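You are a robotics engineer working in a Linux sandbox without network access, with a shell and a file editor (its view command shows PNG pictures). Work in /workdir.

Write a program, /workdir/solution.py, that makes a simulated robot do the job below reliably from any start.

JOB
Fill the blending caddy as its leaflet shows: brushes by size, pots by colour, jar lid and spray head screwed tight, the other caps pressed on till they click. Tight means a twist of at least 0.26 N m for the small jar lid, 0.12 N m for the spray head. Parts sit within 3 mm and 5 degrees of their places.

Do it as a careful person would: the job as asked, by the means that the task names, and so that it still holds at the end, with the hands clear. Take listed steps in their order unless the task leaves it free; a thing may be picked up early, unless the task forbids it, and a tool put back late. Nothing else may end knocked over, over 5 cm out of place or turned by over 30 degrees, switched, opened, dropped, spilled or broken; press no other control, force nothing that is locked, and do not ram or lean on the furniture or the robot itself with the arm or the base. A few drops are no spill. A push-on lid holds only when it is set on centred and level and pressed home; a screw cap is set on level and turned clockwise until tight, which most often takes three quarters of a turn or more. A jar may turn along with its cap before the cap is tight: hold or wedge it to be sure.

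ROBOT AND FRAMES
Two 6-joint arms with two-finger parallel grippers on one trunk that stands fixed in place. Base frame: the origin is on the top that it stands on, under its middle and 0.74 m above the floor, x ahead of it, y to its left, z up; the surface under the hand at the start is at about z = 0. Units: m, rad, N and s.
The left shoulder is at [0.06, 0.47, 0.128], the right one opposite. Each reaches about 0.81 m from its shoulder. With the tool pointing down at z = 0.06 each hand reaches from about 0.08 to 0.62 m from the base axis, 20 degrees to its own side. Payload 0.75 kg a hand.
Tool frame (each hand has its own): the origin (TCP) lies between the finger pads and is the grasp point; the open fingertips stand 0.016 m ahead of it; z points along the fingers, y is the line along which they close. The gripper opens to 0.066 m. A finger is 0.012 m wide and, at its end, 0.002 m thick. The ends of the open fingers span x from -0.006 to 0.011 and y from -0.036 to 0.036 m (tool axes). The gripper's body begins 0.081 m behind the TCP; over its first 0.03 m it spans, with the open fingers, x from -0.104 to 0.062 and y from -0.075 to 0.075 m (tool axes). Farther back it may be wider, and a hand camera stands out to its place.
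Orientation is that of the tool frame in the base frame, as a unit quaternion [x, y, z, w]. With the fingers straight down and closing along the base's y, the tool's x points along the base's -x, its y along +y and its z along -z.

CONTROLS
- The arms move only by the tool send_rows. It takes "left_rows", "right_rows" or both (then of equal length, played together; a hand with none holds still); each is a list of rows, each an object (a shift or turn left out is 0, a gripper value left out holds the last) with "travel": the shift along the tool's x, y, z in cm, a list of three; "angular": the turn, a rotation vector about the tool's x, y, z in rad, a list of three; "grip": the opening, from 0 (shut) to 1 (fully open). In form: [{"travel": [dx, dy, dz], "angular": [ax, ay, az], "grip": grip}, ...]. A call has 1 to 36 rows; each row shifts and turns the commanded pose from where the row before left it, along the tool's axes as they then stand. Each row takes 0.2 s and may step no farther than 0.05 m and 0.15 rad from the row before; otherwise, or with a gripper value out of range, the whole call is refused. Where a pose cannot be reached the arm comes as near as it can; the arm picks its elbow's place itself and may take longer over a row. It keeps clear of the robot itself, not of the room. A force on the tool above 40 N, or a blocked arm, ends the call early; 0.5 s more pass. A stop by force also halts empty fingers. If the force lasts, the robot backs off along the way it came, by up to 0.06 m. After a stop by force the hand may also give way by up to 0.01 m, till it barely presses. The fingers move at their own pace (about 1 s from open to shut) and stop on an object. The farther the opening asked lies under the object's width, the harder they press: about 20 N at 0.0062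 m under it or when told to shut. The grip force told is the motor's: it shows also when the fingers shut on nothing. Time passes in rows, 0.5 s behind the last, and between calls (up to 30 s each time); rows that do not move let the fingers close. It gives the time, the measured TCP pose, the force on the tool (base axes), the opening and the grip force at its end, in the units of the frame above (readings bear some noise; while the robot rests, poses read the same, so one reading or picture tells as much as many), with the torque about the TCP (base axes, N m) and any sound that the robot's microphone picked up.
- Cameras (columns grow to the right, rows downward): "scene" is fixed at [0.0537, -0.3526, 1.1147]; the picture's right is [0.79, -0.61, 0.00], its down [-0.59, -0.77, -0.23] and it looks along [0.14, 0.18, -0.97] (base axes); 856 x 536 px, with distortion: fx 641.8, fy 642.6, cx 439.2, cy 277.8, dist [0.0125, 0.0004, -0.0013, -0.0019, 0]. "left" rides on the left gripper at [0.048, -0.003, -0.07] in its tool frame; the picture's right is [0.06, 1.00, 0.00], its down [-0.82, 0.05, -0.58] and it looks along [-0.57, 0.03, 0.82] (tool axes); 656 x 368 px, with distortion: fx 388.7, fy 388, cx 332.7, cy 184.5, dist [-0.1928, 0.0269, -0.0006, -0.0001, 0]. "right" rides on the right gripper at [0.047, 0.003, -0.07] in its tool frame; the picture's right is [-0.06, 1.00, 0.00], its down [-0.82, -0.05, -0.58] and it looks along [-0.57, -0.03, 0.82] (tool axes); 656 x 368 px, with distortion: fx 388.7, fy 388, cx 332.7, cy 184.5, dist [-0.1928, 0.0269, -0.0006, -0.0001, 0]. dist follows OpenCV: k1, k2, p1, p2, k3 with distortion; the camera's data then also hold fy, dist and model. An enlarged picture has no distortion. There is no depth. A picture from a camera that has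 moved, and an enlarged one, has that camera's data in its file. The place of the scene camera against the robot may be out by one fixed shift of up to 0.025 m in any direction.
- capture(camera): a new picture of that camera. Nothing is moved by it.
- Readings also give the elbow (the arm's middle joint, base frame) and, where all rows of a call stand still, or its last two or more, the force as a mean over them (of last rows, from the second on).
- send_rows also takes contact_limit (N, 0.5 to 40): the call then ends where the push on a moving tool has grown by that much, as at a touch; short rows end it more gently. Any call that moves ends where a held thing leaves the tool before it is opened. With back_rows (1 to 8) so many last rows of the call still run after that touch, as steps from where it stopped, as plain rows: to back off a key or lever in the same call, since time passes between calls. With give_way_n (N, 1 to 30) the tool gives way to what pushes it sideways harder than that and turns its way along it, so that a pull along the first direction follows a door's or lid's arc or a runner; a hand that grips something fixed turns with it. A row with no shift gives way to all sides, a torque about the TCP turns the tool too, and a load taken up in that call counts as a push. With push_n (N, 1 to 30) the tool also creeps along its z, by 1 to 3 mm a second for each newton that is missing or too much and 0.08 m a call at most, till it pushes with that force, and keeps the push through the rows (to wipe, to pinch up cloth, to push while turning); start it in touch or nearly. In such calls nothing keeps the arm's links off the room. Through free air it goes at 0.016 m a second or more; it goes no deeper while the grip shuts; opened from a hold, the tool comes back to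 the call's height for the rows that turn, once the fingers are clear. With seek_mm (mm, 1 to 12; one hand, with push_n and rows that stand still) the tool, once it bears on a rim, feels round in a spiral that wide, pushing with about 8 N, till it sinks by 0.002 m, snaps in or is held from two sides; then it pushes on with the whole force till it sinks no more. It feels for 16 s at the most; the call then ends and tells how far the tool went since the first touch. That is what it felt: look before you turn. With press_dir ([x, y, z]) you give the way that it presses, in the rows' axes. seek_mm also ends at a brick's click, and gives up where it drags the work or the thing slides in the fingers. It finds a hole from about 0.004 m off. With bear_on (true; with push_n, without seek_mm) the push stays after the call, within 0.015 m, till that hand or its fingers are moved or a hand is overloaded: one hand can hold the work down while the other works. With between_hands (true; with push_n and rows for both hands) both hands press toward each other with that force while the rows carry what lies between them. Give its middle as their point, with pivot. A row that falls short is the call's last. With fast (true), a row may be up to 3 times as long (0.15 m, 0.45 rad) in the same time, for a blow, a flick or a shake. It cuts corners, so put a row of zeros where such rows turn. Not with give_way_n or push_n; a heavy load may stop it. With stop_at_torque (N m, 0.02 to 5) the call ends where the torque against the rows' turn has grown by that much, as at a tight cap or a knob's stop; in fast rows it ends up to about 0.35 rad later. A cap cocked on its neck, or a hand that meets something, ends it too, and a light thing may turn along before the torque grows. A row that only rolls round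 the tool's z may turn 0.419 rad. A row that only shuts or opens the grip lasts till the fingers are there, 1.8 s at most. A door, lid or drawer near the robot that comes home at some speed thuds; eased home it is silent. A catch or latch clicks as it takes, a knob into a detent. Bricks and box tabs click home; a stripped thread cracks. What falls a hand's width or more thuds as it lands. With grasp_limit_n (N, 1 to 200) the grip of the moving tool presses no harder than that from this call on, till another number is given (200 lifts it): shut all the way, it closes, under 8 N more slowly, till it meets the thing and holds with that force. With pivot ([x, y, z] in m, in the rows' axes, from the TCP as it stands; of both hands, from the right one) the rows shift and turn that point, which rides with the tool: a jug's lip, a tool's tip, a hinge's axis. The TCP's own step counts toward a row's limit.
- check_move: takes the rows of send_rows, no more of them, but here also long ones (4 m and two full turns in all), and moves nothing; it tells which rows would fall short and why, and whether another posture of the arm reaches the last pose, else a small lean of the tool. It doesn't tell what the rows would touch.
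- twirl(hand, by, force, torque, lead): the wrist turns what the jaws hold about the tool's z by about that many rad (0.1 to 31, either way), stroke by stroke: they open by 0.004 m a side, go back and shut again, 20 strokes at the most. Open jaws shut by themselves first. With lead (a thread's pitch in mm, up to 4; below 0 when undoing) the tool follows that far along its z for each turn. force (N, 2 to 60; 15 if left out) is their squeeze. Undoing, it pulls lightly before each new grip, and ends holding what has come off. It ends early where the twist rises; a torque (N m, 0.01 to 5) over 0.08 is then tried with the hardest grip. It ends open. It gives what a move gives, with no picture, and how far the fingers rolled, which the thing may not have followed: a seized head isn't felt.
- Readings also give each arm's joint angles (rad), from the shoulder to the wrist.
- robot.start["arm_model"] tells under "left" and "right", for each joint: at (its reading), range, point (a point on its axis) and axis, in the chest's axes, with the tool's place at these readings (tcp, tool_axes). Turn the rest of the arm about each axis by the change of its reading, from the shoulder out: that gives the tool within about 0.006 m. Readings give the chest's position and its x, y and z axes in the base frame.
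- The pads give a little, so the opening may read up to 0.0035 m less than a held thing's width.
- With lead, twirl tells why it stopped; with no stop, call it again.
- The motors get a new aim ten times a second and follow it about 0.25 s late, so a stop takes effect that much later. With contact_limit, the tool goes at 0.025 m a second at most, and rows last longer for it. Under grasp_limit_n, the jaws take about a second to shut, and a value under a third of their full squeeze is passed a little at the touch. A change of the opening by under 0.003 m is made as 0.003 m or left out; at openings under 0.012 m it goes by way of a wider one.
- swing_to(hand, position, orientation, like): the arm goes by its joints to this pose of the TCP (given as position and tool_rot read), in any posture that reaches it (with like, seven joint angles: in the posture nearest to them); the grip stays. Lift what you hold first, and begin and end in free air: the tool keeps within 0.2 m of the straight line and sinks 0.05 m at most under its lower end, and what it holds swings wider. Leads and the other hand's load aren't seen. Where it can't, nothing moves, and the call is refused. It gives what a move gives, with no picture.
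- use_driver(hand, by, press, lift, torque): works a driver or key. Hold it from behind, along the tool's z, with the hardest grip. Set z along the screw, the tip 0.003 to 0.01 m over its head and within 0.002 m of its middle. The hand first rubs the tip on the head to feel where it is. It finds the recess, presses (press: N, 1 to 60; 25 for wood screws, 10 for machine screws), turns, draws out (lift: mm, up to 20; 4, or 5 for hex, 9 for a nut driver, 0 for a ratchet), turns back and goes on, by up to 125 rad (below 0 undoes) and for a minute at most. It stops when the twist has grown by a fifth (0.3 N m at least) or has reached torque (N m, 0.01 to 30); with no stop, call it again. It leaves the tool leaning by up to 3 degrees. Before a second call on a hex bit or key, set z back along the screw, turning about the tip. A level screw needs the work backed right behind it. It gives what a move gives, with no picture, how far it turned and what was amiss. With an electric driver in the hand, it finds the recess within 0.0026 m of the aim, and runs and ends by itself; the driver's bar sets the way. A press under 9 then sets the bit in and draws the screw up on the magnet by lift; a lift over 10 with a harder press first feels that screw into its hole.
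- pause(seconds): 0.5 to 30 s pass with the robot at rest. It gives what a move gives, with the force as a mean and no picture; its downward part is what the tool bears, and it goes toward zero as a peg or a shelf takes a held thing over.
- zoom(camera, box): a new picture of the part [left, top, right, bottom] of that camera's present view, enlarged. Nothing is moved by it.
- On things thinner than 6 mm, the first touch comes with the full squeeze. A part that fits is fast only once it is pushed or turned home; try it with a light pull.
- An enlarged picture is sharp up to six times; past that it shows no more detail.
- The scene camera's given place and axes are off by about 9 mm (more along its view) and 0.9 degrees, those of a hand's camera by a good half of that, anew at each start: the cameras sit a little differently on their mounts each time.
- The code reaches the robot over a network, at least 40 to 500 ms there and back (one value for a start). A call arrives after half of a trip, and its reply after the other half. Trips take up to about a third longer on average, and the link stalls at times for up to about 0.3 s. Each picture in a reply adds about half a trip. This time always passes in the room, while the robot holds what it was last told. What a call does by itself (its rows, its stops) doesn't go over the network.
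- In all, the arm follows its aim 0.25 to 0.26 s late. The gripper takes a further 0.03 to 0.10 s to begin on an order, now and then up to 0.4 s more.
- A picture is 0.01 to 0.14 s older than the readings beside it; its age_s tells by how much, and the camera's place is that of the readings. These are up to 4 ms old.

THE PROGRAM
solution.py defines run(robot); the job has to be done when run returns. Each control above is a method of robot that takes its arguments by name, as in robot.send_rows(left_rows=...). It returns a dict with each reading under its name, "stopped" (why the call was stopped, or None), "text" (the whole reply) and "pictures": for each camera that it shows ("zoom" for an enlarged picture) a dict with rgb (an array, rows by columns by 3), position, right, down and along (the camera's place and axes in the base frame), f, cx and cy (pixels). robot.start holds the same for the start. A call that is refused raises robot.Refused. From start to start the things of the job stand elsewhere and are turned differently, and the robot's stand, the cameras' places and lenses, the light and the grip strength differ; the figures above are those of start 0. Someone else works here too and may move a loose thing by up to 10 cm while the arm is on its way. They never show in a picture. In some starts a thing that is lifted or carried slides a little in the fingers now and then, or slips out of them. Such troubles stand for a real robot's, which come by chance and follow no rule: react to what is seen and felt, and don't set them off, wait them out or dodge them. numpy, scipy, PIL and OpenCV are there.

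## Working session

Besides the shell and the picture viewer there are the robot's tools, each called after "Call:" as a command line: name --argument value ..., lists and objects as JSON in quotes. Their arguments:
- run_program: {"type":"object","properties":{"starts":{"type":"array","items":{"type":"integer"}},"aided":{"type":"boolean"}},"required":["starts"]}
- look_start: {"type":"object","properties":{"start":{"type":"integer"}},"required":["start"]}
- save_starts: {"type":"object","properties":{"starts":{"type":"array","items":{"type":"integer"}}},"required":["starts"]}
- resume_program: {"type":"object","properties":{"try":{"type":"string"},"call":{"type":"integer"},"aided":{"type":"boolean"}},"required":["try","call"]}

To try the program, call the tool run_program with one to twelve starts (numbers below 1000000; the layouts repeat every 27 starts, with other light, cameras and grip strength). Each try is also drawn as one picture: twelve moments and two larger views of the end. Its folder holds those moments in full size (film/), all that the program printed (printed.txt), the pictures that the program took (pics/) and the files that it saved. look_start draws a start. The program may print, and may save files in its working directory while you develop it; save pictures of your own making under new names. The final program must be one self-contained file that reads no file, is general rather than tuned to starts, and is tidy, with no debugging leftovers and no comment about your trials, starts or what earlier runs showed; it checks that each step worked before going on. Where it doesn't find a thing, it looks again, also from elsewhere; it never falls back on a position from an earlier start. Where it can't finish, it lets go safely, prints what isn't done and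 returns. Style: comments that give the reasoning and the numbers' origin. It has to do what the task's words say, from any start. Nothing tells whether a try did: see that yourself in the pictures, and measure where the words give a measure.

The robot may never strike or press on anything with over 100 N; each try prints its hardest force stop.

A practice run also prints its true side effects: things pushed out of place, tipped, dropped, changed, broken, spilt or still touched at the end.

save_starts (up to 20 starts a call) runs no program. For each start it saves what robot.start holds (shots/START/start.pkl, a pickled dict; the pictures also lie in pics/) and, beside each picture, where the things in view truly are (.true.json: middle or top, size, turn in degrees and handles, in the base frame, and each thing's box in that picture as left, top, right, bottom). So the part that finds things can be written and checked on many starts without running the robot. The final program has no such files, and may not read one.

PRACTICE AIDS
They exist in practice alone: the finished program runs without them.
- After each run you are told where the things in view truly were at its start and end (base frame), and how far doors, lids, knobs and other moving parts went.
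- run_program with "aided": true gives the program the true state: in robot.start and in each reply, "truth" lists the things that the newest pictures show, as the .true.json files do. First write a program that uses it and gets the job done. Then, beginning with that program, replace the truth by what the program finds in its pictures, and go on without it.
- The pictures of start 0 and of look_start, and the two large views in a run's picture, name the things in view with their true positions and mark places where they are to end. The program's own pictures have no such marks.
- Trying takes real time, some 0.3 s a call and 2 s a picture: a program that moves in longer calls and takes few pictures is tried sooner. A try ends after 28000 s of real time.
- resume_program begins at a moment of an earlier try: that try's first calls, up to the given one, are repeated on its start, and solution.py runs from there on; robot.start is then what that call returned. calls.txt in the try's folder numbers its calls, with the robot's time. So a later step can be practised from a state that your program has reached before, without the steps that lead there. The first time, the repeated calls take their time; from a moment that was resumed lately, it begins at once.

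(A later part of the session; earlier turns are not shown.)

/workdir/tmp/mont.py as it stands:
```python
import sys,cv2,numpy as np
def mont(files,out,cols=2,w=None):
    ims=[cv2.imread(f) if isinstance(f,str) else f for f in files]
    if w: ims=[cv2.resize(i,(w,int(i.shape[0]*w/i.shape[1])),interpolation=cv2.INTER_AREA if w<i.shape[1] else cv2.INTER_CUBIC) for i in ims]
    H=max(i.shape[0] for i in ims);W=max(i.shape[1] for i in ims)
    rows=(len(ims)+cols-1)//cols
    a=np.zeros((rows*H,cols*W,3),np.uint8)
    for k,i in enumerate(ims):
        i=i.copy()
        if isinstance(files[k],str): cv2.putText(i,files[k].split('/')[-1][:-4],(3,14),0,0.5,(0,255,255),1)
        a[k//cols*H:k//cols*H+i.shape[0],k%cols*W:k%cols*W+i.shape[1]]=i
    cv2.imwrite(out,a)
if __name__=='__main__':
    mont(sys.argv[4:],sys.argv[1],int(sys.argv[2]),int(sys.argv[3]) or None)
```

Call:
run_program --starts '[197,212,203,206,208,210,207,191,211,213,214,199]' --aided true

```text
start 197: the program ran to its end; ended at 2169 s after 943 calls; force stops 0; side effects: none; picture: runs/063_start197/film.png
truly, at the start (base frame, m): blending caddy middle [0.295, -0.27, 0.045], turned -90.0 degrees; white paint pot middle [0.275, -0.071, 0.022], turned -47.0 degrees; teal paint pot middle [0.076, -0.084, 0.022], turned -55.0 degrees; blue paint pot middle [0.159, -0.061, 0.022], turned 132.0 degrees; purple paint pot middle [0.297, 0.0, 0.022], turned -96.0 degrees; small mist bottle middle [0.522, -0.255, 0.037], turned -86.0 degrees; small retarder jar middle [0.534, 0.107, 0.031], turned -168.0 degrees; rinse cup middle [0.648, -0.087, 0.033], turned -111.0 degrees; brush bridge middle [0.361, -0.45, 0.005], turned -1.0 degrees; white blending brush middle [0.366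, -0.606, 0.018], turned 90.0 degrees; green blending brush middle [0.367, -0.503, 0.019], turned 90.0 degrees; blue blending brush middle [0.368, -0.713, 0.02], turned 90.0 degrees; red blending brush middle [0.371, -0.556, 0.021], turned 90.0 degrees; black blending brush middle [0.374, -0.66, 0.021], turned 90.0 degrees; white pot lid middle [0.176, 0.046, 0.006], turned -106.0 degrees; teal pot lid middle [0.355, -0.08, 0.006], turned -90.0 degrees
truly, at the end (base frame, m): blending caddy middle [0.295, -0.27, 0.045], turned -90.0 degrees; white paint pot middle [0.275, -0.071, 0.022], turned -47.0 degrees; teal paint pot middle [0.076, -0.084, 0.022], turned -55.0 degrees; blue paint pot middle [0.159, -0.061, 0.022], turned 132.0 degrees; purple paint pot middle [0.297, 0.0, 0.022], turned -96.0 degrees; small mist bottle middle [0.522, -0.255, 0.037], turned -86.0 degrees; small retarder jar middle [0.534, 0.107, 0.031], turned -168.0 degrees; rinse cup middle [0.648, -0.087, 0.033], turned -111.0 degrees; brush bridge middle [0.371, -0.271, 0.079], turned -90.0 degrees; white blending brush middle [0.366, -0.606, 0.018], turned 90.0 degrees; green blending brush middle [0.367, -0.503, 0.019], turned 90.0 degrees; blue blending brush middle [0.368, -0.713, 0.02], turned 90.0 degrees; red blending brush middle [0.37, -0.304, 0.122], turned 90.0 degrees; black blending brush middle [0.372, -0.363, 0.124], turned 91.0 degrees; white pot lid middle [0.176, 0.046, 0.006], turned -106.0 degrees; teal pot lid middle [0.355, -0.08, 0.006], turned -90.0 degrees
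white pot (-100.0 45.2 -11.6)/0 | teal pot (-153.2 -153.8 -11.6)/0 | blue pot (-242.1 -70.8 -11.6)/0 | purple pot (-369.0 67.2 -11.6)/0 | bottle (75.2 224.0 -11.5)/0 | jar (-376.8 236.3 -11.7)/0 | cup (-272.7 350.2 -11.7)/0 | whi 431.1/91/-0 | gre 290.1/91/-0 | blu 458.1/92/-0 | red 0.1/0/-0 | bla 3.6/3/1 | white lid (-217.1 -53.7 -46.6)/0 | teal lid (-156.9 125.2 -46.6)/0
[c943 p381 sim 2168 real 2103 wait 1554] cpu 403 
c146 Trouble: the blue brush is nowhere to be seen.
c210 Trouble: the blue brush is nowhere to be seen.
c275 Trouble: the blue brush is nowhere to be seen.
c494 Trouble: the blue brush is nowhere to be seen.
c559 Trouble: the blue brush is nowhere to be seen.
c623 Trouble: the blue brush is nowhere to be seen.
c686 Trouble: the blue brush is nowhere to be seen.
c751 Trouble: the blue brush is nowhere to be seen.
c814 Trouble: the blue brush is nowhere to be seen.
c877 Trouble: the blue brush is nowhere to be seen.
c941 Trouble: the blue brush is nowhere to be seen.
c941 Giving up: 8 attempts with the blue brush have failed.
c942 Not done: blue brush, green brush, white brush, cup, jar, bottle, jar lid, spray head, overcap, purple pot, blue pot, teal pot, white pot, purple lid, blue lid, teal lid, white lid.

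start 212: the program ran to its end; ended at 1088 s after 841 calls; force stops 0; side effects: none; picture: runs/063_start212/film.png
truly, at the start (base frame, m): blending caddy middle [0.295, -0.27, 0.045], turned -90.0 degrees; white paint pot middle [0.227, -0.086, 0.022], turned -96.0 degrees; teal paint pot middle [0.175, -0.014, 0.022], turned -127.0 degrees; blue paint pot middle [0.056, -0.123, 0.022], turned -136.0 degrees; purple paint pot middle [0.288, -0.005, 0.022], turned -91.0 degrees; small mist bottle middle [0.541, -0.104, 0.037], turned -96.0 degrees; small retarder jar middle [0.39, 0.087, 0.031], turned -105.0 degrees; rinse cup middle [0.552, -0.241, 0.033], turned 151.0 degrees; brush bridge middle [0.334, -0.469, 0.005], turned 0.0 degrees; white blending brush middle [0.316, -0.628, 0.018], turned 91.0 degrees; green blending brush middle [0.315, -0.525, 0.019], turned 91.0 degrees; blue blending brush middle [0.321, -0.735, 0.02], turned 91.0 degrees; red blending brush middle [0.32, -0.578, 0.021], turned 91.0 degrees; black blending brush middle [0.325, -0.682, 0.021], turned 91.0 degrees; white pot lid middle [0.304, 0.089, 0.006], turned -86.0 degrees; teal pot lid middle [0.375, -0.085, 0.006], turned -97.0 degrees
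truly, at the end (base frame, m): blending caddy middle [0.295, -0.27, 0.045], turned -90.0 degrees; white paint pot middle [0.227, -0.086, 0.022], turned -96.0 degrees; teal paint pot middle [0.175, -0.014, 0.022], turned -127.0 degrees; blue paint pot middle [0.056, -0.123, 0.022], turned -136.0 degrees; purple paint pot middle [0.288, -0.005, 0.022], turned -91.0 degrees; small mist bottle middle [0.541, -0.104, 0.037], turned -96.0 degrees; small retarder jar middle [0.39, 0.087, 0.031], turned -105.0 degrees; rinse cup middle [0.552, -0.241, 0.033], turned 151.0 degrees; brush bridge middle [0.37, -0.27, 0.079], turned -90.0 degrees; white blending brush middle [0.369, -0.175, 0.116], turned 89.0 degrees; green blending brush middle [0.369, -0.212, 0.117], turned 88.0 degrees; blue blending brush middle [0.369, -0.256, 0.119], turned 90.0 degrees; red blending brush middle [0.37, -0.304, 0.122], turned 88.0 degrees; black blending brush middle [0.371, -0.361, 0.124], turned 90.0 degrees; white pot lid middle [0.304, 0.089, 0.006], turned -86.0 degrees; teal pot lid middle [0.375, -0.085, 0.006], turned -97.0 degrees
white pot (-84.7 -3.8 -11.5)/0 | teal pot (-222.5 -56.1 -11.5)/0 | blue pot (-179.0 -174.6 -11.5)/0 | purple pot (-364.0 56.9 -11.5)/0 | bottle (-77.0 242.3 -11.5)/0 | jar (-357.4 90.5 -11.6)/0 | cup (-120.1 253.9 -11.6)/0 | whi 1.4/0/-1 | gre 1.8/0/-2 | blu 1.3/1/0 | red 0.4/0/-2 | bla 1.5/0/0 | white lid (-260.0 72.5 -46.6)/0 | teal lid (-152.3 144.2 -46.6)/0
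[c841 p164 sim 1088 real 1269 wait 1010] cpu 112 | ~bla ~blu ~blu ~gre ~whi ~blu ~gre ~whi ~red ~blu ~whi ~gre ~blu ~gre ~whi ~blu
c839 Giving up: enough.
c840 Not done: cup, jar, bottle, jar lid, spray head, overcap, purple pot, blue pot, teal pot, white pot, purple lid, blue lid, teal lid, white lid.

start 203: the program ran to its end; ended at 1208 s after 886 calls; force stops 0; side effects: none; picture: runs/063_start203/film.png
truly, at the start (base frame, m): blending caddy middle [0.306, -0.17, 0.045], turned -93.0 degrees; white paint pot middle [0.284, 0.021, 0.022], turned -108.0 degrees; teal paint pot middle [0.085, -0.022, 0.022], turned -97.0 degrees; blue paint pot middle [0.077, -0.119, 0.022], turned 99.0 degrees; purple paint pot middle [0.249, 0.091, 0.022], turned -94.0 degrees; small mist bottle middle [0.572, 0.144, 0.037], turned -17.0 degrees; small retarder jar middle [0.355, 0.15, 0.031], turned -92.0 degrees; rinse cup middle [0.558, 0.02, 0.033], turned 83.0 degrees; brush bridge middle [0.351, -0.361, 0.005], turned -2.0 degrees; white blending brush middle [0.306, -0.527, 0.018], turned 96.0 degrees; green blending brush middle [0.297, -0.424, 0.019], turned 96.0 degrees; blue blending brush middle [0.319, -0.633, 0.02], turned 96.0 degrees; red blending brush middle [0.307, -0.477, 0.021], turned 96.0 degrees; black blending brush middle [0.319, -0.58, 0.021], turned 96.0 degrees; white pot lid middle [0.275, 0.174, 0.006], turned -85.0 degrees; teal pot lid middle [0.357, 0.02, 0.006], turned -90.0 degrees
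truly, at the end (base frame, m): blending caddy middle [0.306, -0.17, 0.045], turned -93.0 degrees; white paint pot middle [0.284, 0.021, 0.022], turned -108.0 degrees; teal paint pot middle [0.085, -0.022, 0.022], turned -97.0 degrees; blue paint pot middle [0.077, -0.119, 0.022], turned 99.0 degrees; purple paint pot middle [0.249, 0.091, 0.022], turned -94.0 degrees; small mist bottle middle [0.572, 0.144, 0.037], turned -17.0 degrees; small retarder jar middle [0.355, 0.15, 0.031], turned -92.0 degrees; rinse cup middle [0.558, 0.02, 0.033], turned 83.0 degrees; brush bridge middle [0.381, -0.173, 0.079], turned -93.0 degrees; white blending brush middle [0.385, -0.078, 0.116], turned 89.0 degrees; green blending brush middle [0.383, -0.117, 0.117], turned 87.0 degrees; blue blending brush middle [0.382, -0.159, 0.119], turned 87.0 degrees; red blending brush middle [0.379, -0.208, 0.122], turned 87.0 degrees; black blending brush middle [0.374, -0.262, 0.124], turned 87.0 degrees; white pot lid middle [0.275, 0.174, 0.006], turned -85.0 degrees; teal pot lid middle [0.357, 0.02, 0.006], turned -90.0 degrees
white pot (-90.8 34.4 -11.2)/0 | teal pot (-104.8 -162.5 -11.2)/0 | blue pot (-73.6 -166.1 -11.2)/0 | purple pot (-357.1 -3.8 -11.2)/0 | bottle (-235.7 248.5 -11.2)/0 | jar (-321.9 31.4 -11.3)/0 | cup (-291.2 240.1 -11.3)/0 | whi 0.5/0/2 | gre 0.7/0/-0 | blu 0.7/0/-0 | red 0.7/1/-0 | bla 3.1/2/-0 | white lid (-243.2 18.4 -46.3)/0 | teal lid (-159.1 107.3 -46.3)/0
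[c886 p178 sim 1208 real 1387 wait 1102] cpu 120 | ~red ~gre ~bla ~blu ~gre ~whi ~red ~blu ~gre ~whi ~gre ~whi ~red ~whi ~whi ~whi ~bla
c197 Trouble: the right arm was stopped: stopped in row 6 (right hand): the held thing left the tool; the commanded pose is now the measured one.
c884 Giving up: enough.
c885 Not done: black brush (askew), cup, jar, bottle, jar lid, spray head, overcap, purple pot, blue pot, teal pot, white pot, purple lid, blue lid, teal lid, white lid.

start 206: the program ran to its end; ended at 1297 s after 1030 calls; force stops 0; side effects: none; picture: runs/063_start206/film.png
truly, at the start (base frame, m): blending caddy middle [0.304, -0.175, 0.045], turned -89.0 degrees; white paint pot middle [0.269, 0.031, 0.022], turned -96.0 degrees; teal paint pot middle [0.115, 0.078, 0.022], turned -104.0 degrees; blue paint pot middle [0.205, 0.038, 0.022], turned -81.0 degrees; purple paint pot middle [0.258, 0.105, 0.022], turned -85.0 degrees; small mist bottle middle [0.137, 0.231, 0.037], turned 115.0 degrees; small retarder jar middle [0.459, 0.168, 0.031], turned -65.0 degrees; rinse cup middle [0.087, -0.06, 0.033], turned -7.0 degrees; brush bridge middle [0.345, -0.355, 0.005], turned 0.0 degrees; white blending brush middle [0.319, -0.523, 0.018], turned 99.0 degrees; green blending brush middle [0.304, -0.421, 0.019], turned 99.0 degrees; blue blending brush middle [0.339, -0.628, 0.02], turned 99.0 degrees; red blending brush middle [0.317, -0.473, 0.021], turned 99.0 degrees; black blending brush middle [0.336, -0.575, 0.021], turned 99.0 degrees; white pot lid middle [0.343, 0.196, 0.006], turned -106.0 degrees; teal pot lid middle [0.357, 0.02, 0.006], turned -90.0 degrees
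truly, at the end (base frame, m): blending caddy middle [0.304, -0.175, 0.045], turned -89.0 degrees; white paint pot middle [0.269, 0.031, 0.022], turned -96.0 degrees; teal paint pot middle [0.115, 0.078, 0.022], turned -104.0 degrees; blue paint pot middle [0.205, 0.038, 0.022], turned -81.0 degrees; purple paint pot middle [0.258, 0.105, 0.022], turned -85.0 degrees; small mist bottle middle [0.137, 0.231, 0.037], turned 115.0 degrees; small retarder jar middle [0.459, 0.168, 0.031], turned -65.0 degrees; rinse cup middle [0.087, -0.06, 0.033], turned -7.0 degrees; brush bridge middle [0.379, -0.173, 0.079], turned -89.0 degrees; white blending brush middle [0.377, -0.079, 0.116], turned 91.0 degrees; green blending brush middle [0.381, -0.114, 0.117], turned 92.0 degrees; blue blending brush middle [0.379, -0.159, 0.119], turned 91.0 degrees; red blending brush middle [0.379, -0.207, 0.122], turned 92.0 degrees; black blending brush middle [0.381, -0.264, 0.124], turned 91.0 degrees; white pot lid middle [0.343, 0.196, 0.006], turned -106.0 degrees; teal pot lid middle [0.357, 0.02, 0.006], turned -90.0 degrees
white pot (-107.9 35.5 -11.5)/0 | teal pot (-225.0 -117.2 -11.5)/0 | blue pot (-248.6 -28.3 -11.5)/0 | purple pot (-380.1 26.5 -11.5)/0 | bottle (-320.3 -159.1 -11.4)/0 | jar (-338.7 161.1 -11.6)/0 | cup (-210.8 -216.8 -11.6)/0 | whi 1.1/0/-1 | gre 4.1/3/0 | blu 1.1/0/-1 | red 0.9/0/0 | bla 1.1/0/-1 | white lid (-270.8 113.9 -46.5)/0 | teal lid (-160.5 123.2 -46.5)/0
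[c1030 p174 sim 1296 real 1512 wait 1230] cpu 116 | ~red ~blu ~gre ~whi ~bla ~red ~blu ~gre ~whi ~bla ~red ~blu ~gre ~whi ~red ~blu ~gre ~whi ~red ~blu ~gre ~whi ~red ~gre ~whi ~red ~gre
c1028 Giving up: enough.
c1029 Not done: green brush (askew), cup, jar, bottle, jar lid, spray head, overcap, purple pot, blue pot, teal pot, white pot, purple lid, blue lid, teal lid, white lid.

start 208: the program ran to its end; ended at 1485 s after 941 calls; force stops 0; side effects: none; picture: runs/063_start208/film.png
truly, at the start (base frame, m): blending caddy middle [0.295, -0.22, 0.045], turned -90.0 degrees; white paint pot middle [0.269, -0.024, 0.022], turned -86.0 degrees; teal paint pot middle [0.083, -0.102, 0.022], turned 5.0 degrees; blue paint pot middle [0.18, -0.028, 0.022], turned -113.0 degrees; purple paint pot middle [0.292, 0.037, 0.022], turned -88.0 degrees; small mist bottle middle [0.538, 0.07, 0.037], turned -86.0 degrees; small retarder jar middle [0.405, 0.142, 0.031], turned -79.0 degrees; rinse cup middle [0.127, 0.05, 0.033], turned 81.0 degrees; brush bridge middle [0.345, -0.405, 0.005], turned 0.0 degrees; white blending brush middle [0.298, -0.564, 0.018], turned 90.0 degrees; green blending brush middle [0.298, -0.461, 0.019], turned 90.0 degrees; blue blending brush middle [0.301, -0.671, 0.02], turned 90.0 degrees; red blending brush middle [0.303, -0.514, 0.021], turned 90.0 degrees; black blending brush middle [0.306, -0.618, 0.021], turned 90.0 degrees; white pot lid middle [0.245, 0.111, 0.006], turned -125.0 degrees; teal pot lid middle [0.334, -0.031, 0.006], turned -83.0 degrees
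truly, at the end (base frame, m): blending caddy middle [0.295, -0.22, 0.045], turned -90.0 degrees; white paint pot middle [0.269, -0.024, 0.022], turned -86.0 degrees; teal paint pot middle [0.083, -0.102, 0.022], turned 5.0 degrees; blue paint pot middle [0.18, -0.028, 0.022], turned -113.0 degrees; purple paint pot middle [0.292, 0.037, 0.022], turned -88.0 degrees; small mist bottle middle [0.538, 0.07, 0.037], turned -86.0 degrees; small retarder jar middle [0.405, 0.142, 0.031], turned -79.0 degrees; rinse cup middle [0.127, 0.05, 0.033], turned 81.0 degrees; brush bridge middle [0.37, -0.22, 0.079], turned -90.0 degrees; white blending brush middle [0.369, -0.125, 0.116], turned 89.0 degrees; green blending brush middle [0.369, -0.16, 0.117], turned 90.0 degrees; blue blending brush middle [0.37, -0.205, 0.119], turned 90.0 degrees; red blending brush middle [0.372, -0.253, 0.122], turned 89.0 degrees; black blending brush middle [0.369, -0.307, 0.124], turned 90.0 degrees; white pot lid middle [0.245, 0.111, 0.006], turned -125.0 degrees; teal pot lid middle [0.334, -0.031, 0.006], turned -83.0 degrees
white pot (-97.2 40.9 -11.5)/0 | teal pot (-87.1 -145.8 -11.5)/0 | blue pot (-226.1 -48.1 -11.5)/0 | purple pot (-356.0 64.6 -11.5)/0 | bottle (-197.6 242.9 -11.5)/0 | jar (-360.9 110.6 -11.6)/0 | cup (-361.7 -168.3 -11.6)/0 | whi 0.7/0/-2 | gre 2.3/2/-1 | blu 0.8/0/-1 | red 1.7/2/-2 | bla 2.9/2/-1 | white lid (-232.5 18.3 -46.6)/0 | teal lid (-155.6 105.9 -46.6)/0
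[c941 p170 sim 1484 real 1589 wait 1330] cpu 117 | ~whi ~blu ~gre ~bla ~red ~blu ~whi ~bla ~red ~gre ~whi ~bla ~red ~gre ~whi ~red ~gre ~whi ~bla ~red ~gre ~whi ~bla ~red ~gre
c939 Giving up: enough.
c940 Not done: black brush (askew), red brush (askew), green brush (askew), cup, jar, bottle, jar lid, spray head, overcap, purple pot, blue pot, teal pot, white pot, purple lid, blue lid, teal lid, white lid.

start 210: the program ran to its end; ended at 1380 s after 903 calls; force stops 0; side effects: none; picture: runs/063_start210/film.png
truly, at the start (base frame, m): blending caddy middle [0.283, -0.17, 0.045], turned -85.0 degrees; white paint pot middle [0.274, 0.032, 0.022], turned -87.0 degrees; teal paint pot middle [0.097, -0.002, 0.022], turned -152.0 degrees; blue paint pot middle [0.17, 0.043, 0.022], turned -98.0 degrees; purple paint pot middle [0.218, 0.111, 0.022], turned -111.0 degrees; small mist bottle middle [0.457, 0.25, 0.037], turned 134.0 degrees; small retarder jar middle [0.369, 0.197, 0.031], turned 179.0 degrees; rinse cup middle [0.593, 0.099, 0.033], turned 2.0 degrees; brush bridge middle [0.345, -0.355, 0.005], turned 0.0 degrees; white blending brush middle [0.341, -0.511, 0.018], turned 94.0 degrees; green blending brush middle [0.335, -0.409, 0.019], turned 94.0 degrees; blue blending brush middle [0.351, -0.618, 0.02], turned 94.0 degrees; red blending brush middle [0.343, -0.461, 0.021], turned 94.0 degrees; black blending brush middle [0.353, -0.565, 0.021], turned 94.0 degrees; white pot lid middle [0.294, 0.159, 0.006], turned -76.0 degrees; teal pot lid middle [0.355, 0.032, 0.006], turned -94.0 degrees
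truly, at the end (base frame, m): blending caddy middle [0.283, -0.17, 0.045], turned -85.0 degrees; white paint pot middle [0.274, 0.032, 0.022], turned -87.0 degrees; teal paint pot middle [0.097, -0.002, 0.022], turned -152.0 degrees; blue paint pot middle [0.17, 0.043, 0.022], turned -98.0 degrees; purple paint pot middle [0.218, 0.111, 0.022], turned -111.0 degrees; small mist bottle middle [0.457, 0.25, 0.037], turned 134.0 degrees; small retarder jar middle [0.369, 0.197, 0.031], turned 179.0 degrees; rinse cup middle [0.593, 0.099, 0.033], turned 2.0 degrees; brush bridge middle [0.357, -0.164, 0.079], turned -85.0 degrees; white blending brush middle [0.35, -0.069, 0.116], turned 96.0 degrees; green blending brush middle [0.354, -0.11, 0.117], turned 95.0 degrees; blue blending brush middle [0.353, -0.152, 0.119], turned 95.0 degrees; red blending brush middle [0.36, -0.201, 0.122], turned 95.0 degrees; black blending brush middle [0.366, -0.255, 0.124], turned 93.0 degrees; white pot lid middle [0.294, 0.159, 0.006], turned -76.0 degrees; teal pot lid middle [0.355, 0.032, 0.006], turned -94.0 degrees
white pot (-102.9 76.1 -10.9)/0 | teal pot (-152.6 -103.4 -10.9)/0 | blue pot (-256.2 -26.3 -10.9)/0 | purple pot (-385.1 28.2 -10.9)/0 | bottle (-310.7 211.8 -10.8)/0 | jar (-356.7 119.0 -11.0)/0 | cup (-326.9 332.2 -11.0)/0 | whi 2.0/0/0 | gre 4.6/3/-1 | blu 5.4/3/-1 | red 4.7/2/-1 | bla 2.9/1/-3 | white lid (-227.3 108.6 -45.9)/0 | teal lid (-160.9 156.7 -45.9)/0 | blue lid (-447.5 -0.2 -45.9)/0
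[c903 p167 sim 1379 real 1533 wait 1251] cpu 114 green brushx2 | ~bla ~red ~gre ~red ~blu ~gre ~whi ~bla ~red ~blu ~gre ~whi ~whi ~whi ~gre ~bla ~red ~blu ~bla ~red ~blu ~gre
c901 Giving up: enough.
c902 Not done: black brush (askew), red brush (askew), blue brush (askew), green brush (askew), cup, jar, bottle, jar lid, spray head, overcap, purple pot, blue pot, teal pot, white pot, purple lid, blue lid, teal lid, white lid.

start 207: the program ran to its end; ended at 1009 s after 862 calls; force stops 0; side effects: none; picture: runs/063_start207/film.png
truly, at the start (base frame, m): blending caddy middle [0.297, -0.214, 0.045], turned -91.0 degrees; white paint pot middle [0.274, -0.032, 0.022], turned -89.0 degrees; teal paint pot middle [0.109, 0.028, 0.022], turned -140.0 degrees; blue paint pot middle [0.055, -0.195, 0.022], turned -30.0 degrees; purple paint pot middle [0.239, 0.044, 0.022], turned -86.0 degrees; small mist bottle middle [0.441, -0.199, 0.037], turned -97.0 degrees; small retarder jar middle [0.444, 0.135, 0.031], turned -79.0 degrees; rinse cup middle [0.559, 0.005, 0.033], turned 102.0 degrees; brush bridge middle [0.345, -0.405, 0.005], turned 0.0 degrees; white blending brush middle [0.296, -0.561, 0.018], turned 88.0 degrees; green blending brush middle [0.301, -0.458, 0.019], turned 88.0 degrees; blue blending brush middle [0.294, -0.668, 0.02], turned 88.0 degrees; red blending brush middle [0.303, -0.511, 0.021], turned 88.0 degrees; black blending brush middle [0.302, -0.615, 0.021], turned 88.0 degrees; white pot lid middle [0.265, 0.138, 0.006], turned -88.0 degrees; teal pot lid middle [0.354, -0.026, 0.006], turned -99.0 degrees
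truly, at the end (base frame, m): blending caddy middle [0.297, -0.214, 0.045], turned -91.0 degrees; white paint pot middle [0.274, -0.032, 0.022], turned -89.0 degrees; teal paint pot middle [0.109, 0.028, 0.022], turned -140.0 degrees; blue paint pot middle [0.055, -0.195, 0.022], turned -30.0 degrees; purple paint pot middle [0.239, 0.044, 0.022], turned -86.0 degrees; small mist bottle middle [0.441, -0.199, 0.037], turned -97.0 degrees; small retarder jar middle [0.444, 0.135, 0.031], turned -79.0 degrees; rinse cup middle [0.559, 0.005, 0.033], turned 102.0 degrees; brush bridge middle [0.373, -0.215, 0.079], turned -91.0 degrees; white blending brush middle [0.374, -0.12, 0.116], turned 88.0 degrees; green blending brush middle [0.374, -0.159, 0.117], turned 88.0 degrees; blue blending brush middle [0.372, -0.201, 0.119], turned 88.0 degrees; red blending brush middle [0.372, -0.25, 0.122], turned 88.0 degrees; black blending brush middle [0.371, -0.306, 0.124], turned 89.0 degrees; white pot lid middle [0.265, 0.138, 0.006], turned -88.0 degrees; teal pot lid middle [0.354, -0.026, 0.006], turned -99.0 degrees
white pot (-82.5 38.3 -11.7)/0 | teal pot (-205.1 -127.9 -11.7)/0 | blue pot (-47.1 -177.3 -11.7)/0 | purple pot (-355.8 1.8 -11.7)/0 | bottle (72.1 140.7 -11.7)/0 | jar (-351.9 136.9 -11.8)/0 | cup (-314.3 254.5 -11.8)/0 | whi 0.5/0/-1 | gre 1.0/0/-1 | blu 0.6/0/-1 | red 0.9/0/-1 | bla 1.0/0/0 | white lid (-252.3 25.9 -46.8)/0 | teal lid (-156.1 118.2 -46.8)/0
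[c862 p165 sim 1009 real 1239 wait 972] cpu 115 | ~red ~gre ~whi ~blu ~gre ~bla ~red ~blu ~whi ~bla ~blu ~gre ~whi ~blu ~whi ~blu ~blu
c860 Giving up: enough.
c861 Not done: cup, jar, bottle, jar lid, spray head, overcap, purple pot, blue pot, teal pot, white pot, purple lid, blue lid, teal lid, white lid.

start 191: the program ran to its end; ended at 667 s after 291 calls; force stops 0; side effects: none; picture: runs/063_start191/film.png
truly, at the start (base frame, m): blending caddy middle [0.295, -0.12, 0.045], turned -90.0 degrees; white paint pot middle [0.278, 0.084, 0.022], turned -91.0 degrees; teal paint pot middle [0.107, 0.133, 0.022], turned -99.0 degrees; blue paint pot middle [0.193, 0.101, 0.022], turned 59.0 degrees; purple paint pot middle [0.284, 0.147, 0.022], turned -96.0 degrees; small mist bottle middle [0.516, 0.252, 0.037], turned 174.0 degrees; small retarder jar middle [0.425, 0.217, 0.031], turned -115.0 degrees; rinse cup middle [0.096, -0.084, 0.033], turned -145.0 degrees; brush bridge middle [0.328, -0.305, 0.005], turned -1.0 degrees; white blending brush middle [0.367, -0.462, 0.018], turned 93.0 degrees; green blending brush middle [0.364, -0.36, 0.019], turned 93.0 degrees; blue blending brush middle [0.376, -0.569, 0.02], turned 93.0 degrees; red blending brush middle [0.371, -0.412, 0.021], turned 93.0 degrees; black blending brush middle [0.379, -0.516, 0.021], turned 93.0 degrees; white pot lid middle [0.333, 0.248, 0.006], turned -109.0 degrees; teal pot lid middle [0.376, 0.068, 0.006], turned -98.0 degrees
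truly, at the end (base frame, m): blending caddy middle [0.267, -0.169, 0.045], turned -99.0 degrees; white paint pot middle [0.278, 0.084, 0.022], turned -91.0 degrees; teal paint pot middle [0.107, 0.133, 0.022], turned -99.0 degrees; blue paint pot middle [0.193, 0.101, 0.022], turned 59.0 degrees; purple paint pot middle [0.284, 0.147, 0.022], turned -96.0 degrees; small mist bottle middle [0.516, 0.252, 0.037], turned 174.0 degrees; small retarder jar middle [0.425, 0.217, 0.031], turned -115.0 degrees; rinse cup middle [0.096, -0.084, 0.033], turned -145.0 degrees; brush bridge middle [0.328, -0.345, 0.005], turned 4.0 degrees; white blending brush middle [0.369, -0.479, 0.018], turned 94.0 degrees; green blending brush middle [0.363, -0.376, 0.019], turned 94.0 degrees; blue blending brush middle [0.379, -0.585, 0.02], turned 94.0 degrees; red blending brush middle [0.371, -0.429, 0.021], turned 94.0 degrees; black blending brush middle [0.381, -0.532, 0.021], turned 94.0 degrees; white pot lid middle [0.333, 0.248, 0.006], turned -109.0 degrees; teal pot lid middle [0.376, 0.068, 0.006], turned -98.0 degrees
white pot (-152.7 37.3 -11.8)/0 | teal pot (-241.1 -139.1 -11.8)/0 | blue pot (-288.6 -49.3 -11.8)/0 | purple pot (-413.9 33.7 -11.8)/0 | bottle (-364.0 179.0 -11.8)/0 | jar (-405.6 94.4 -11.9)/0 | cup (-148.0 -185.0 -11.9)/0 | bridge (164.7 12.1 -73.9)/0 | whi 392.7/91/13 | gre 252.3/91/13 | blu 420.9/92/13 | red 217.8/92/13 | bla 268.0/92/13 | white lid (-323.2 66.7 -46.9)/0 | teal lid (-217.8 136.6 -46.9)/0
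[c291 p135 sim 666 real 779 wait 539] cpu 84 
c95 Trouble: the right arm fell short by 0.041 m.
c122 Trouble: neither hand can get at the bridge.
c148 Trouble: neither hand can get at the bridge.
c176 Trouble: neither hand can get at the bridge.
c205 Trouble: neither hand can get at the bridge.
c234 Trouble: neither hand can get at the bridge.
c260 Trouble: neither hand can get at the bridge.
c289 Trouble: neither hand can get at the bridge.
c289 Giving up: 8 attempts with the bridge have failed.
c290 Not done: bridge, black brush, red brush, blue brush, green brush, white brush, cup, jar, bottle, jar lid, spray head, overcap, purple pot, blue pot, teal pot, white pot, purple lid, blue lid, teal lid, white lid.

start 211: the program ran to its end; ended at 826 s after 459 calls; force stops 0; side effects: none; picture: runs/063_start211/film.png
truly, at the start (base frame, m): blending caddy middle [0.295, -0.17, 0.045], turned -90.0 degrees; white paint pot middle [0.22, 0.024, 0.022], turned 86.0 degrees; teal paint pot middle [0.206, 0.113, 0.022], turned -13.0 degrees; blue paint pot middle [0.062, -0.111, 0.022], turned -15.0 degrees; purple paint pot middle [0.283, 0.079, 0.022], turned 100.0 degrees; small mist bottle middle [0.575, -0.035, 0.037], turned 126.0 degrees; small retarder jar middle [0.377, 0.174, 0.031], turned -64.0 degrees; rinse cup middle [0.604, -0.126, 0.033], turned -11.0 degrees; brush bridge middle [0.348, -0.355, 0.005], turned 3.0 degrees; white blending brush middle [0.317, -0.521, 0.018], turned 88.0 degrees; green blending brush middle [0.323, -0.418, 0.019], turned 88.0 degrees; blue blending brush middle [0.316, -0.628, 0.02], turned 88.0 degrees; red blending brush middle [0.325, -0.471, 0.021], turned 88.0 degrees; black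 blending brush middle [0.323, -0.575, 0.021], turned 88.0 degrees; white pot lid middle [0.282, 0.187, 0.006], turned -88.0 degrees; teal pot lid middle [0.464, -0.003, 0.006], turned -104.0 degrees
truly, at the end (base frame, m): blending caddy middle [0.295, -0.17, 0.045], turned -90.0 degrees; white paint pot middle [0.22, 0.024, 0.022], turned 86.0 degrees; teal paint pot middle [0.206, 0.113, 0.022], turned -13.0 degrees; blue paint pot middle [0.062, -0.111, 0.022], turned -15.0 degrees; purple paint pot middle [0.283, 0.079, 0.022], turned 100.0 degrees; small mist bottle middle [0.575, -0.035, 0.037], turned 126.0 degrees; small retarder jar middle [0.377, 0.174, 0.031], turned -64.0 degrees; rinse cup middle [0.604, -0.126, 0.033], turned -11.0 degrees; brush bridge middle [0.37, -0.171, 0.079], turned -90.0 degrees; white blending brush middle [0.37, -0.075, 0.116], turned 91.0 degrees; green blending brush middle [0.369, -0.115, 0.117], turned 89.0 degrees; blue blending brush middle [0.369, -0.156, 0.119], turned 90.0 degrees; red blending brush middle [0.369, -0.205, 0.122], turned 92.0 degrees; black blending brush middle [0.369, -0.261, 0.124], turned 90.0 degrees; white pot lid middle [0.282, 0.187, 0.006], turned -88.0 degrees; teal pot lid middle [0.464, -0.003, 0.006], turned -104.0 degrees
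white pot (-95.1 -9.7 -11.8)/0 | teal pot (-250.1 -23.5 -11.8)/0 | blue pot (-92.4 -167.9 -11.8)/0 | purple pot (-348.0 53.4 -11.8)/0 | bottle (-44.5 277.2 -11.7)/0 | jar (-343.9 79.6 -11.9)/0 | cup (-133.5 306.1 -11.9)/0 | whi 0.2/1/1 | gre 2.3/1/-1 | blu 1.5/0/-0 | red 1.5/0/2 | bla 1.6/0/-0 | white lid (-258.0 52.6 -46.8)/0 | teal lid (-133.7 234.3 -46.8)/0
[c459 p78 sim 825 real 948 wait 716] cpu 70 |
c457 Giving up: enough.
c458 Not done: cup, jar, bottle, jar lid, spray head, overcap, purple pot, blue pot, teal pot, white pot, purple lid, blue lid, teal lid, white lid.

start 213: the program ran to its end; ended at 1156 s after 902 calls; force stops 0; side effects: none; picture: runs/063_start213/film.png
truly, at the start (base frame, m): blending caddy middle [0.272, -0.17, 0.045], turned 93.0 degrees; white paint pot middle [0.294, 0.021, 0.022], turned -82.0 degrees; teal paint pot middle [0.089, 0.033, 0.022], turned -95.0 degrees; blue paint pot middle [0.07, -0.065, 0.022], turned 121.0 degrees; purple paint pot middle [0.185, 0.034, 0.022], turned -89.0 degrees; small mist bottle middle [0.496, 0.242, 0.037], turned 2.0 degrees; small retarder jar middle [0.435, 0.138, 0.031], turned -71.0 degrees; rinse cup middle [0.61, 0.015, 0.033], turned 90.0 degrees; brush bridge middle [0.334, -0.356, 0.005], turned 0.0 degrees; white blending brush middle [0.349, -0.52, 0.018], turned 87.0 degrees; green blending brush middle [0.357, -0.418, 0.019], turned 87.0 degrees; blue blending brush middle [0.346, -0.627, 0.02], turned 87.0 degrees; red blending brush middle [0.358, -0.471, 0.021], turned 87.0 degrees; black blending brush middle [0.355, -0.575, 0.021], turned 87.0 degrees; white pot lid middle [0.323, 0.19, 0.006], turned -65.0 degrees; teal pot lid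 middle [0.419, 0.003, 0.006], turned -106.0 degrees
truly, at the end (base frame, m): blending caddy middle [0.272, -0.17, 0.045], turned 93.0 degrees; white paint pot middle [0.294, 0.021, 0.022], turned -82.0 degrees; teal paint pot middle [0.089, 0.033, 0.022], turned -95.0 degrees; blue paint pot middle [0.07, -0.065, 0.022], turned 121.0 degrees; purple paint pot middle [0.185, 0.034, 0.022], turned -89.0 degrees; small mist bottle middle [0.496, 0.242, 0.037], turned 2.0 degrees; small retarder jar middle [0.435, 0.138, 0.031], turned -71.0 degrees; rinse cup middle [0.61, 0.015, 0.033], turned 90.0 degrees; brush bridge middle [0.196, -0.174, 0.079], turned 93.0 degrees; white blending brush middle [0.203, -0.269, 0.116], turned -87.0 degrees; green blending brush middle [0.2, -0.228, 0.117], turned -85.0 degrees; blue blending brush middle [0.198, -0.189, 0.119], turned -87.0 degrees; red blending brush middle [0.195, -0.137, 0.122], turned -87.0 degrees; black blending brush middle [0.192, -0.084, 0.124], turned -86.0 degrees; white pot lid middle [0.323, 0.19, 0.006], turned -65.0 degrees; teal pot lid middle [0.419, 0.003, 0.006], turned -106.0 degrees
white pot (288.4 31.7 -10.9)/0 | teal pot (246.5 235.6 -10.9)/0 | blue pot (83.8 260.4 -10.9)/0 | purple pot (109.8 139.7 -10.9)/0 | bottle (488.0 -251.0 -10.8)/0 | jar (297.8 -184.0 -11.0)/0 | cup (74.6 -351.4 -10.9)/0 | whi 0.4/0/-0 | gre 3.4/2/2 | blu 0.4/0/-0 | red 3.5/3/-0 | bla 0.6/0/1 | white lid (455.3 -7.3 -45.9)/0 | teal lid (197.0 -92.0 -45.9)/0
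[c902 p167 sim 1156 real 1304 wait 1076] cpu 110 | ~red ~bla ~red ~gre ~whi ~bla ~red ~whi ~bla ~red ~blu ~bla ~red ~blu ~gre ~red ~gre ~red ~gre ~red ~gre
c900 Giving up: enough.
c901 Not done: red brush (askew), green brush (askew), cup, jar, bottle, jar lid, spray head, overcap, purple pot, blue pot, teal pot, white pot, purple lid, blue lid, teal lid, white lid.

start 214: the program ran to its end; ended at 1008 s after 630 calls; force stops 0; side effects: none; picture: runs/063_start214/film.png
truly, at the start (base frame, m): blending caddy middle [0.295, -0.12, 0.045], turned -90.0 degrees; white paint pot middle [0.14, -0.031, 0.022], turned 23.0 degrees; teal paint pot middle [0.056, 0.089, 0.022], turned 160.0 degrees; blue paint pot middle [0.141, 0.085, 0.022], turned -98.0 degrees; purple paint pot middle [0.221, 0.108, 0.022], turned 170.0 degrees; small mist bottle middle [0.559, 0.152, 0.037], turned -12.0 degrees; small retarder jar middle [0.352, 0.212, 0.031], turned -75.0 degrees; rinse cup middle [0.537, 0.28, 0.033], turned -119.0 degrees; brush bridge middle [0.345, -0.308, 0.005], turned 1.0 degrees; white blending brush middle [0.292, -0.468, 0.018], turned 83.0 degrees; green blending brush middle [0.306, -0.366, 0.019], turned 83.0 degrees; blue blending brush middle [0.282, -0.574, 0.02], turned 83.0 degrees; red blending brush middle [0.304, -0.419, 0.021], turned 83.0 degrees; black blending brush middle [0.294, -0.522, 0.021], turned 83.0 degrees; white pot lid middle [0.257, 0.183, 0.006], turned 51.0 degrees; teal pot lid middle [0.314, 0.074, 0.006], turned 161.0 degrees
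truly, at the end (base frame, m): blending caddy middle [0.295, -0.12, 0.045], turned -90.0 degrees; white paint pot middle [0.14, -0.031, 0.022], turned 23.0 degrees; teal paint pot middle [0.056, 0.089, 0.022], turned 160.0 degrees; blue paint pot middle [0.141, 0.085, 0.022], turned -98.0 degrees; purple paint pot middle [0.221, 0.108, 0.022], turned 170.0 degrees; small mist bottle middle [0.559, 0.152, 0.037], turned -12.0 degrees; small retarder jar middle [0.352, 0.212, 0.031], turned -75.0 degrees; rinse cup middle [0.537, 0.28, 0.033], turned -119.0 degrees; brush bridge middle [0.37, -0.12, 0.079], turned -90.0 degrees; white blending brush middle [0.369, -0.024, 0.116], turned 92.0 degrees; green blending brush middle [0.371, -0.063, 0.117], turned 90.0 degrees; blue blending brush middle [0.371, -0.105, 0.119], turned 90.0 degrees; red blending brush middle [0.371, -0.154, 0.122], turned 89.0 degrees; black blending brush middle [0.37, -0.211, 0.124], turned 90.0 degrees; white pot lid middle [0.257, 0.183, 0.006], turned 51.0 degrees; teal pot lid middle [0.314, 0.074, 0.006], turned 161.0 degrees
white pot (9.8 -89.9 -11.3)/0 | teal pot (-176.4 -173.7 -11.3)/0 | blue pot (-238.2 -88.7 -11.3)/0 | purple pot (-327.1 -8.6 -11.3)/0 | bottle (-181.6 261.4 -11.3)/0 | jar (-331.9 54.5 -11.4)/0 | cup (-489.6 239.6 -11.4)/0 | whi 1.2/1/2 | gre 1.1/0/-0 | blu 1.0/0/-0 | red 1.0/0/-1 | bla 1.1/0/-0 | white lid (-204.1 27.5 -46.4)/0 | teal lid (-161.0 84.3 -46.4)/0
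[c630 p123 sim 1007 real 1114 wait 867] cpu 90 white brush:2+ | ~bla ~bla ~whi ~whi ~whi
c628 Giving up: enough.
c629 Not done: cup, jar, bottle, jar lid, spray head, overcap, purple pot, blue pot, teal pot, white pot, purple lid, blue lid, teal lid, white lid.

start 199: the program ran to its end; ended at 965 s after 713 calls; force stops 0; side effects: none; picture: runs/063_start199/film.png
truly, at the start (base frame, m): blending caddy middle [0.286, -0.222, 0.045], turned -87.0 degrees; white paint pot middle [0.27, -0.019, 0.022], turned -95.0 degrees; teal paint pot middle [0.175, -0.029, 0.022], turned -42.0 degrees; blue paint pot middle [0.105, -0.22, 0.022], turned -120.0 degrees; purple paint pot middle [0.253, 0.046, 0.022], turned -13.0 degrees; small mist bottle middle [0.409, 0.204, 0.037], turned 55.0 degrees; small retarder jar middle [0.424, 0.102, 0.031], turned -82.0 degrees; rinse cup middle [0.606, -0.098, 0.033], turned 143.0 degrees; brush bridge middle [0.345, -0.405, 0.005], turned 0.0 degrees; white blending brush middle [0.296, -0.563, 0.018], turned 87.0 degrees; green blending brush middle [0.303, -0.46, 0.019], turned 87.0 degrees; blue blending brush middle [0.293, -0.67, 0.02], turned 87.0 degrees; red blending brush middle [0.305, -0.514, 0.021], turned 87.0 degrees; black blending brush middle [0.301, -0.618, 0.021], turned 87.0 degrees; white pot lid middle [0.31, 0.121, 0.006], turned -60.0 degrees; teal pot lid middle [0.356, -0.026, 0.006], turned -101.0 degrees
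truly, at the end (base frame, m): blending caddy middle [0.286, -0.222, 0.045], turned -87.0 degrees; white paint pot middle [0.27, -0.019, 0.022], turned -95.0 degrees; teal paint pot middle [0.175, -0.029, 0.022], turned -42.0 degrees; blue paint pot middle [0.105, -0.22, 0.022], turned -120.0 degrees; purple paint pot middle [0.253, 0.046, 0.022], turned -13.0 degrees; small mist bottle middle [0.409, 0.204, 0.037], turned 55.0 degrees; small retarder jar middle [0.424, 0.102, 0.031], turned -82.0 degrees; rinse cup middle [0.606, -0.098, 0.033], turned 143.0 degrees; brush bridge middle [0.361, -0.218, 0.079], turned -87.0 degrees; white blending brush middle [0.356, -0.124, 0.116], turned 94.0 degrees; green blending brush middle [0.357, -0.162, 0.117], turned 93.0 degrees; blue blending brush middle [0.36, -0.203, 0.119], turned 92.0 degrees; red blending brush middle [0.362, -0.253, 0.122], turned 91.0 degrees; black blending brush middle [0.367, -0.308, 0.124], turned 93.0 degrees; white pot lid middle [0.31, 0.121, 0.006], turned -60.0 degrees; teal pot lid middle [0.356, -0.026, 0.006], turned -101.0 degrees
white pot (-104.6 60.7 -11.5)/0 | teal pot (-166.1 -34.7 -11.5)/0 | blue pot (-45.4 -115.6 -11.5)/0 | purple pot (-368.5 47.5 -11.5)/0 | bottle (-328.2 144.4 -11.4)/0 | jar (-315.5 153.5 -11.6)/0 | cup (-195.3 323.6 -11.6)/0 | whi 1.3/0/1 | gre 1.4/0/-0 | blu 0.3/0/-1 | red 1.6/0/-2 | bla 1.0/0/-0 | white lid (-242.0 108.7 -46.5)/0 | teal lid (-158.6 146.2 -46.5)/0 | blue lid (-373.6 -57.6 -46.5)/0
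[c713 p120 sim 964 real 1149 wait 915] cpu 92 | ~bla ~red ~blu ~gre ~whi ~bla ~red ~blu ~gre ~whi ~bla ~whi
c711 Giving up: enough.
c712 Not done: cup, jar, bottle, jar lid, spray head, overcap, purple pot, blue pot, teal pot, white pot, purple lid, blue lid, teal lid, white lid.
```

```bash
cd /workdir; head -c 1500 runs/063_start191/log.txt | cut -c1-420; awk '{c=substr($1,2)+0; if(c>=88&&c<=98) print}' runs/063_start191/raw.txt | cut -c1-230; head -12 runs/063_start197/log.txt | cut -c1-200; grep -n "^TABLE" src/*.py; python3 tmp/mont.py tmp/m.png 2 780 runs/063_start191/film/0[1-4]* runs/063_start197/film/00* runs/063_start197/film/11*
```

```text
c91 t212 calibrated 29
c94 t254 stocked [] -0.63 [[0.516, -0.358], [0.52, 0.57]]
c94 t254 == bridge
c94 t254  take bridge right lean 0 head 90 w 34.0 gap 7.0 at (323.9 -305.8 0.2)
c95 t258 SHORT from [ 1.09 -0.07  2.12 -0.55  0.77  2.2 ] goal [ 0.55 -0.01  2.13  0.    1.02  0.57] at [ 0.62 -0.04  2.1   0.04  1.01  0.58] ["right joints allow a turn about the tool's z of: [2.443, -3.491]"]
c95 t258 !!! Trouble: the right arm fell short by 0.041 m.
c106 t278   fit caddy 91/2080 (3.0 -2.4 -0.1) (4.5)
c106 t278   fit caddy 1818/1916 (49.0 -27.7 -0.2) (-8.7)
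c106 t278   fit caddy 712/2015 (-16.3 -17.7 -0.3) (-8.7)
c106 t278   fit caddy 627/1490 (114.3 -37.7 -0.3) (-8.7)
c106 t278 search bridge
c122 t303  found {'bridge': '(-0.0 -39.7 0.0) up 1.00 z 0.005', 'red brush': '(-0.7 -16.3 0.6) up -0.01 z 0.022', 'green brush': '(-1.5 -16.8 1.1) up -0.02 z 0.020'}
c122 t303 == bridge
c122 t303 !!! Trouble: neither hand can get at the bridge.
c132 t333   fit caddy 1886/2000 (-0.0 -0.1 -0.2) (-0.0)
c132 t333 search bridge
c148 t357  found {'bridge': '(-0.1 0.1 0.0) up 1.00 z 0.005', 'white brush': '(7.6 -22.9 -11.0) up -0.00 z 0.007'}
c148 t357 == bridge
c148 t357 !!! Trouble: neither hand can get at the bridge.
c160 t393   fit caddy 1797/1921 (0.0 -0.1 0.4) (-0.0)
c160 t393 search bridge
c176 t419  found {'bridge': '(-0.1 -0.1 -0.2) up 1.00 z 0.005'}
c176 t419 == bridge
c176 t419 !!! Trouble: neither hand can get at the bridge.
c188 t457   fit caddy 1919/2040 (0.0 0.2 -0.0) (0.0)
c188 t457 
c88 t208.0 l send_poses at (341.1 -64.1 182.6) miss (0.6 -2.5 1.4) F [-6.3, 8.9, -1.3] M [-0.03, -0.02, 0.01] w 66.0 0.0 
c90 t211.7 l send_poses at (196.2 -144.2 192.0) miss (-1.5 -1.0 -0.4) F [1.0, 15.7, -2.1] M [-0.05, 0.1, -0.09] w 66.0 0.1 
c92 t249.6 l send_poses at (340.1 478.5 341.1) miss (0.1 -1.5 1.1) F [6.6, 0.2, 5.7] M [0.1, -0.11, -0.07] w 66.0 0.1 
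c93 t253.7 r send_poses at (299.1 -168.0 124.4) miss (0.8 -0.3 -0.9) F [1.6, 0.8, 3.5] M [-0.05, 0.04, 0.07] w 66.0 0.0 
c95 t257.9 r send_poses at (323.7 -275.7 94.1) miss (-2.8 30.1 20.5) F [-12.2, 14.4, 27.2] M [-0.72, -0.13, -0.32] w 45.2 0.0 
c96 t259.2 r take_hold at (323.1 -270.5 95.5) miss (-38.5 -158.2 -160.3) F [-1.3, 2.4, -1.9] M [0.11, -0.02, 0.1] w 47.2 0.0 
c97 t262.9 r send_poses at (362.3 -111.8 255.0) miss (0.7 0.5 -0.7) F [-8.0, -7.1, -4.1] M [-0.04, -0.22, 0.06] w 66.0 0.0 
c91 t204 calibrated 29
c94 t244 stocked ['blue brush'] -0.696 [[0.53, -0.514], [0.536, 0.489]]
c94 t244 search blue brush
c146 t386  found {}
c146 t386 !!! Trouble: the blue brush is nowhere to be seen.
c157 t408   fit caddy 1819/2049 (0.2 0.1 -0.1) (0.0)
c157 t408 search blue brush
c210 t553  found {}
c210 t553 !!! Trouble: the blue brush is nowhere to be seen.
c220 t569   fit caddy 1956/2204 (-0.2 -0.1 -0.1) (-0.0)
c220 t569 search blue brush
c275 t720  found {}
src/60_find.py:5:TABLE = (-0.1, -0.8), (0.7, 0.38)    # the part of the table that the hands can reach
```

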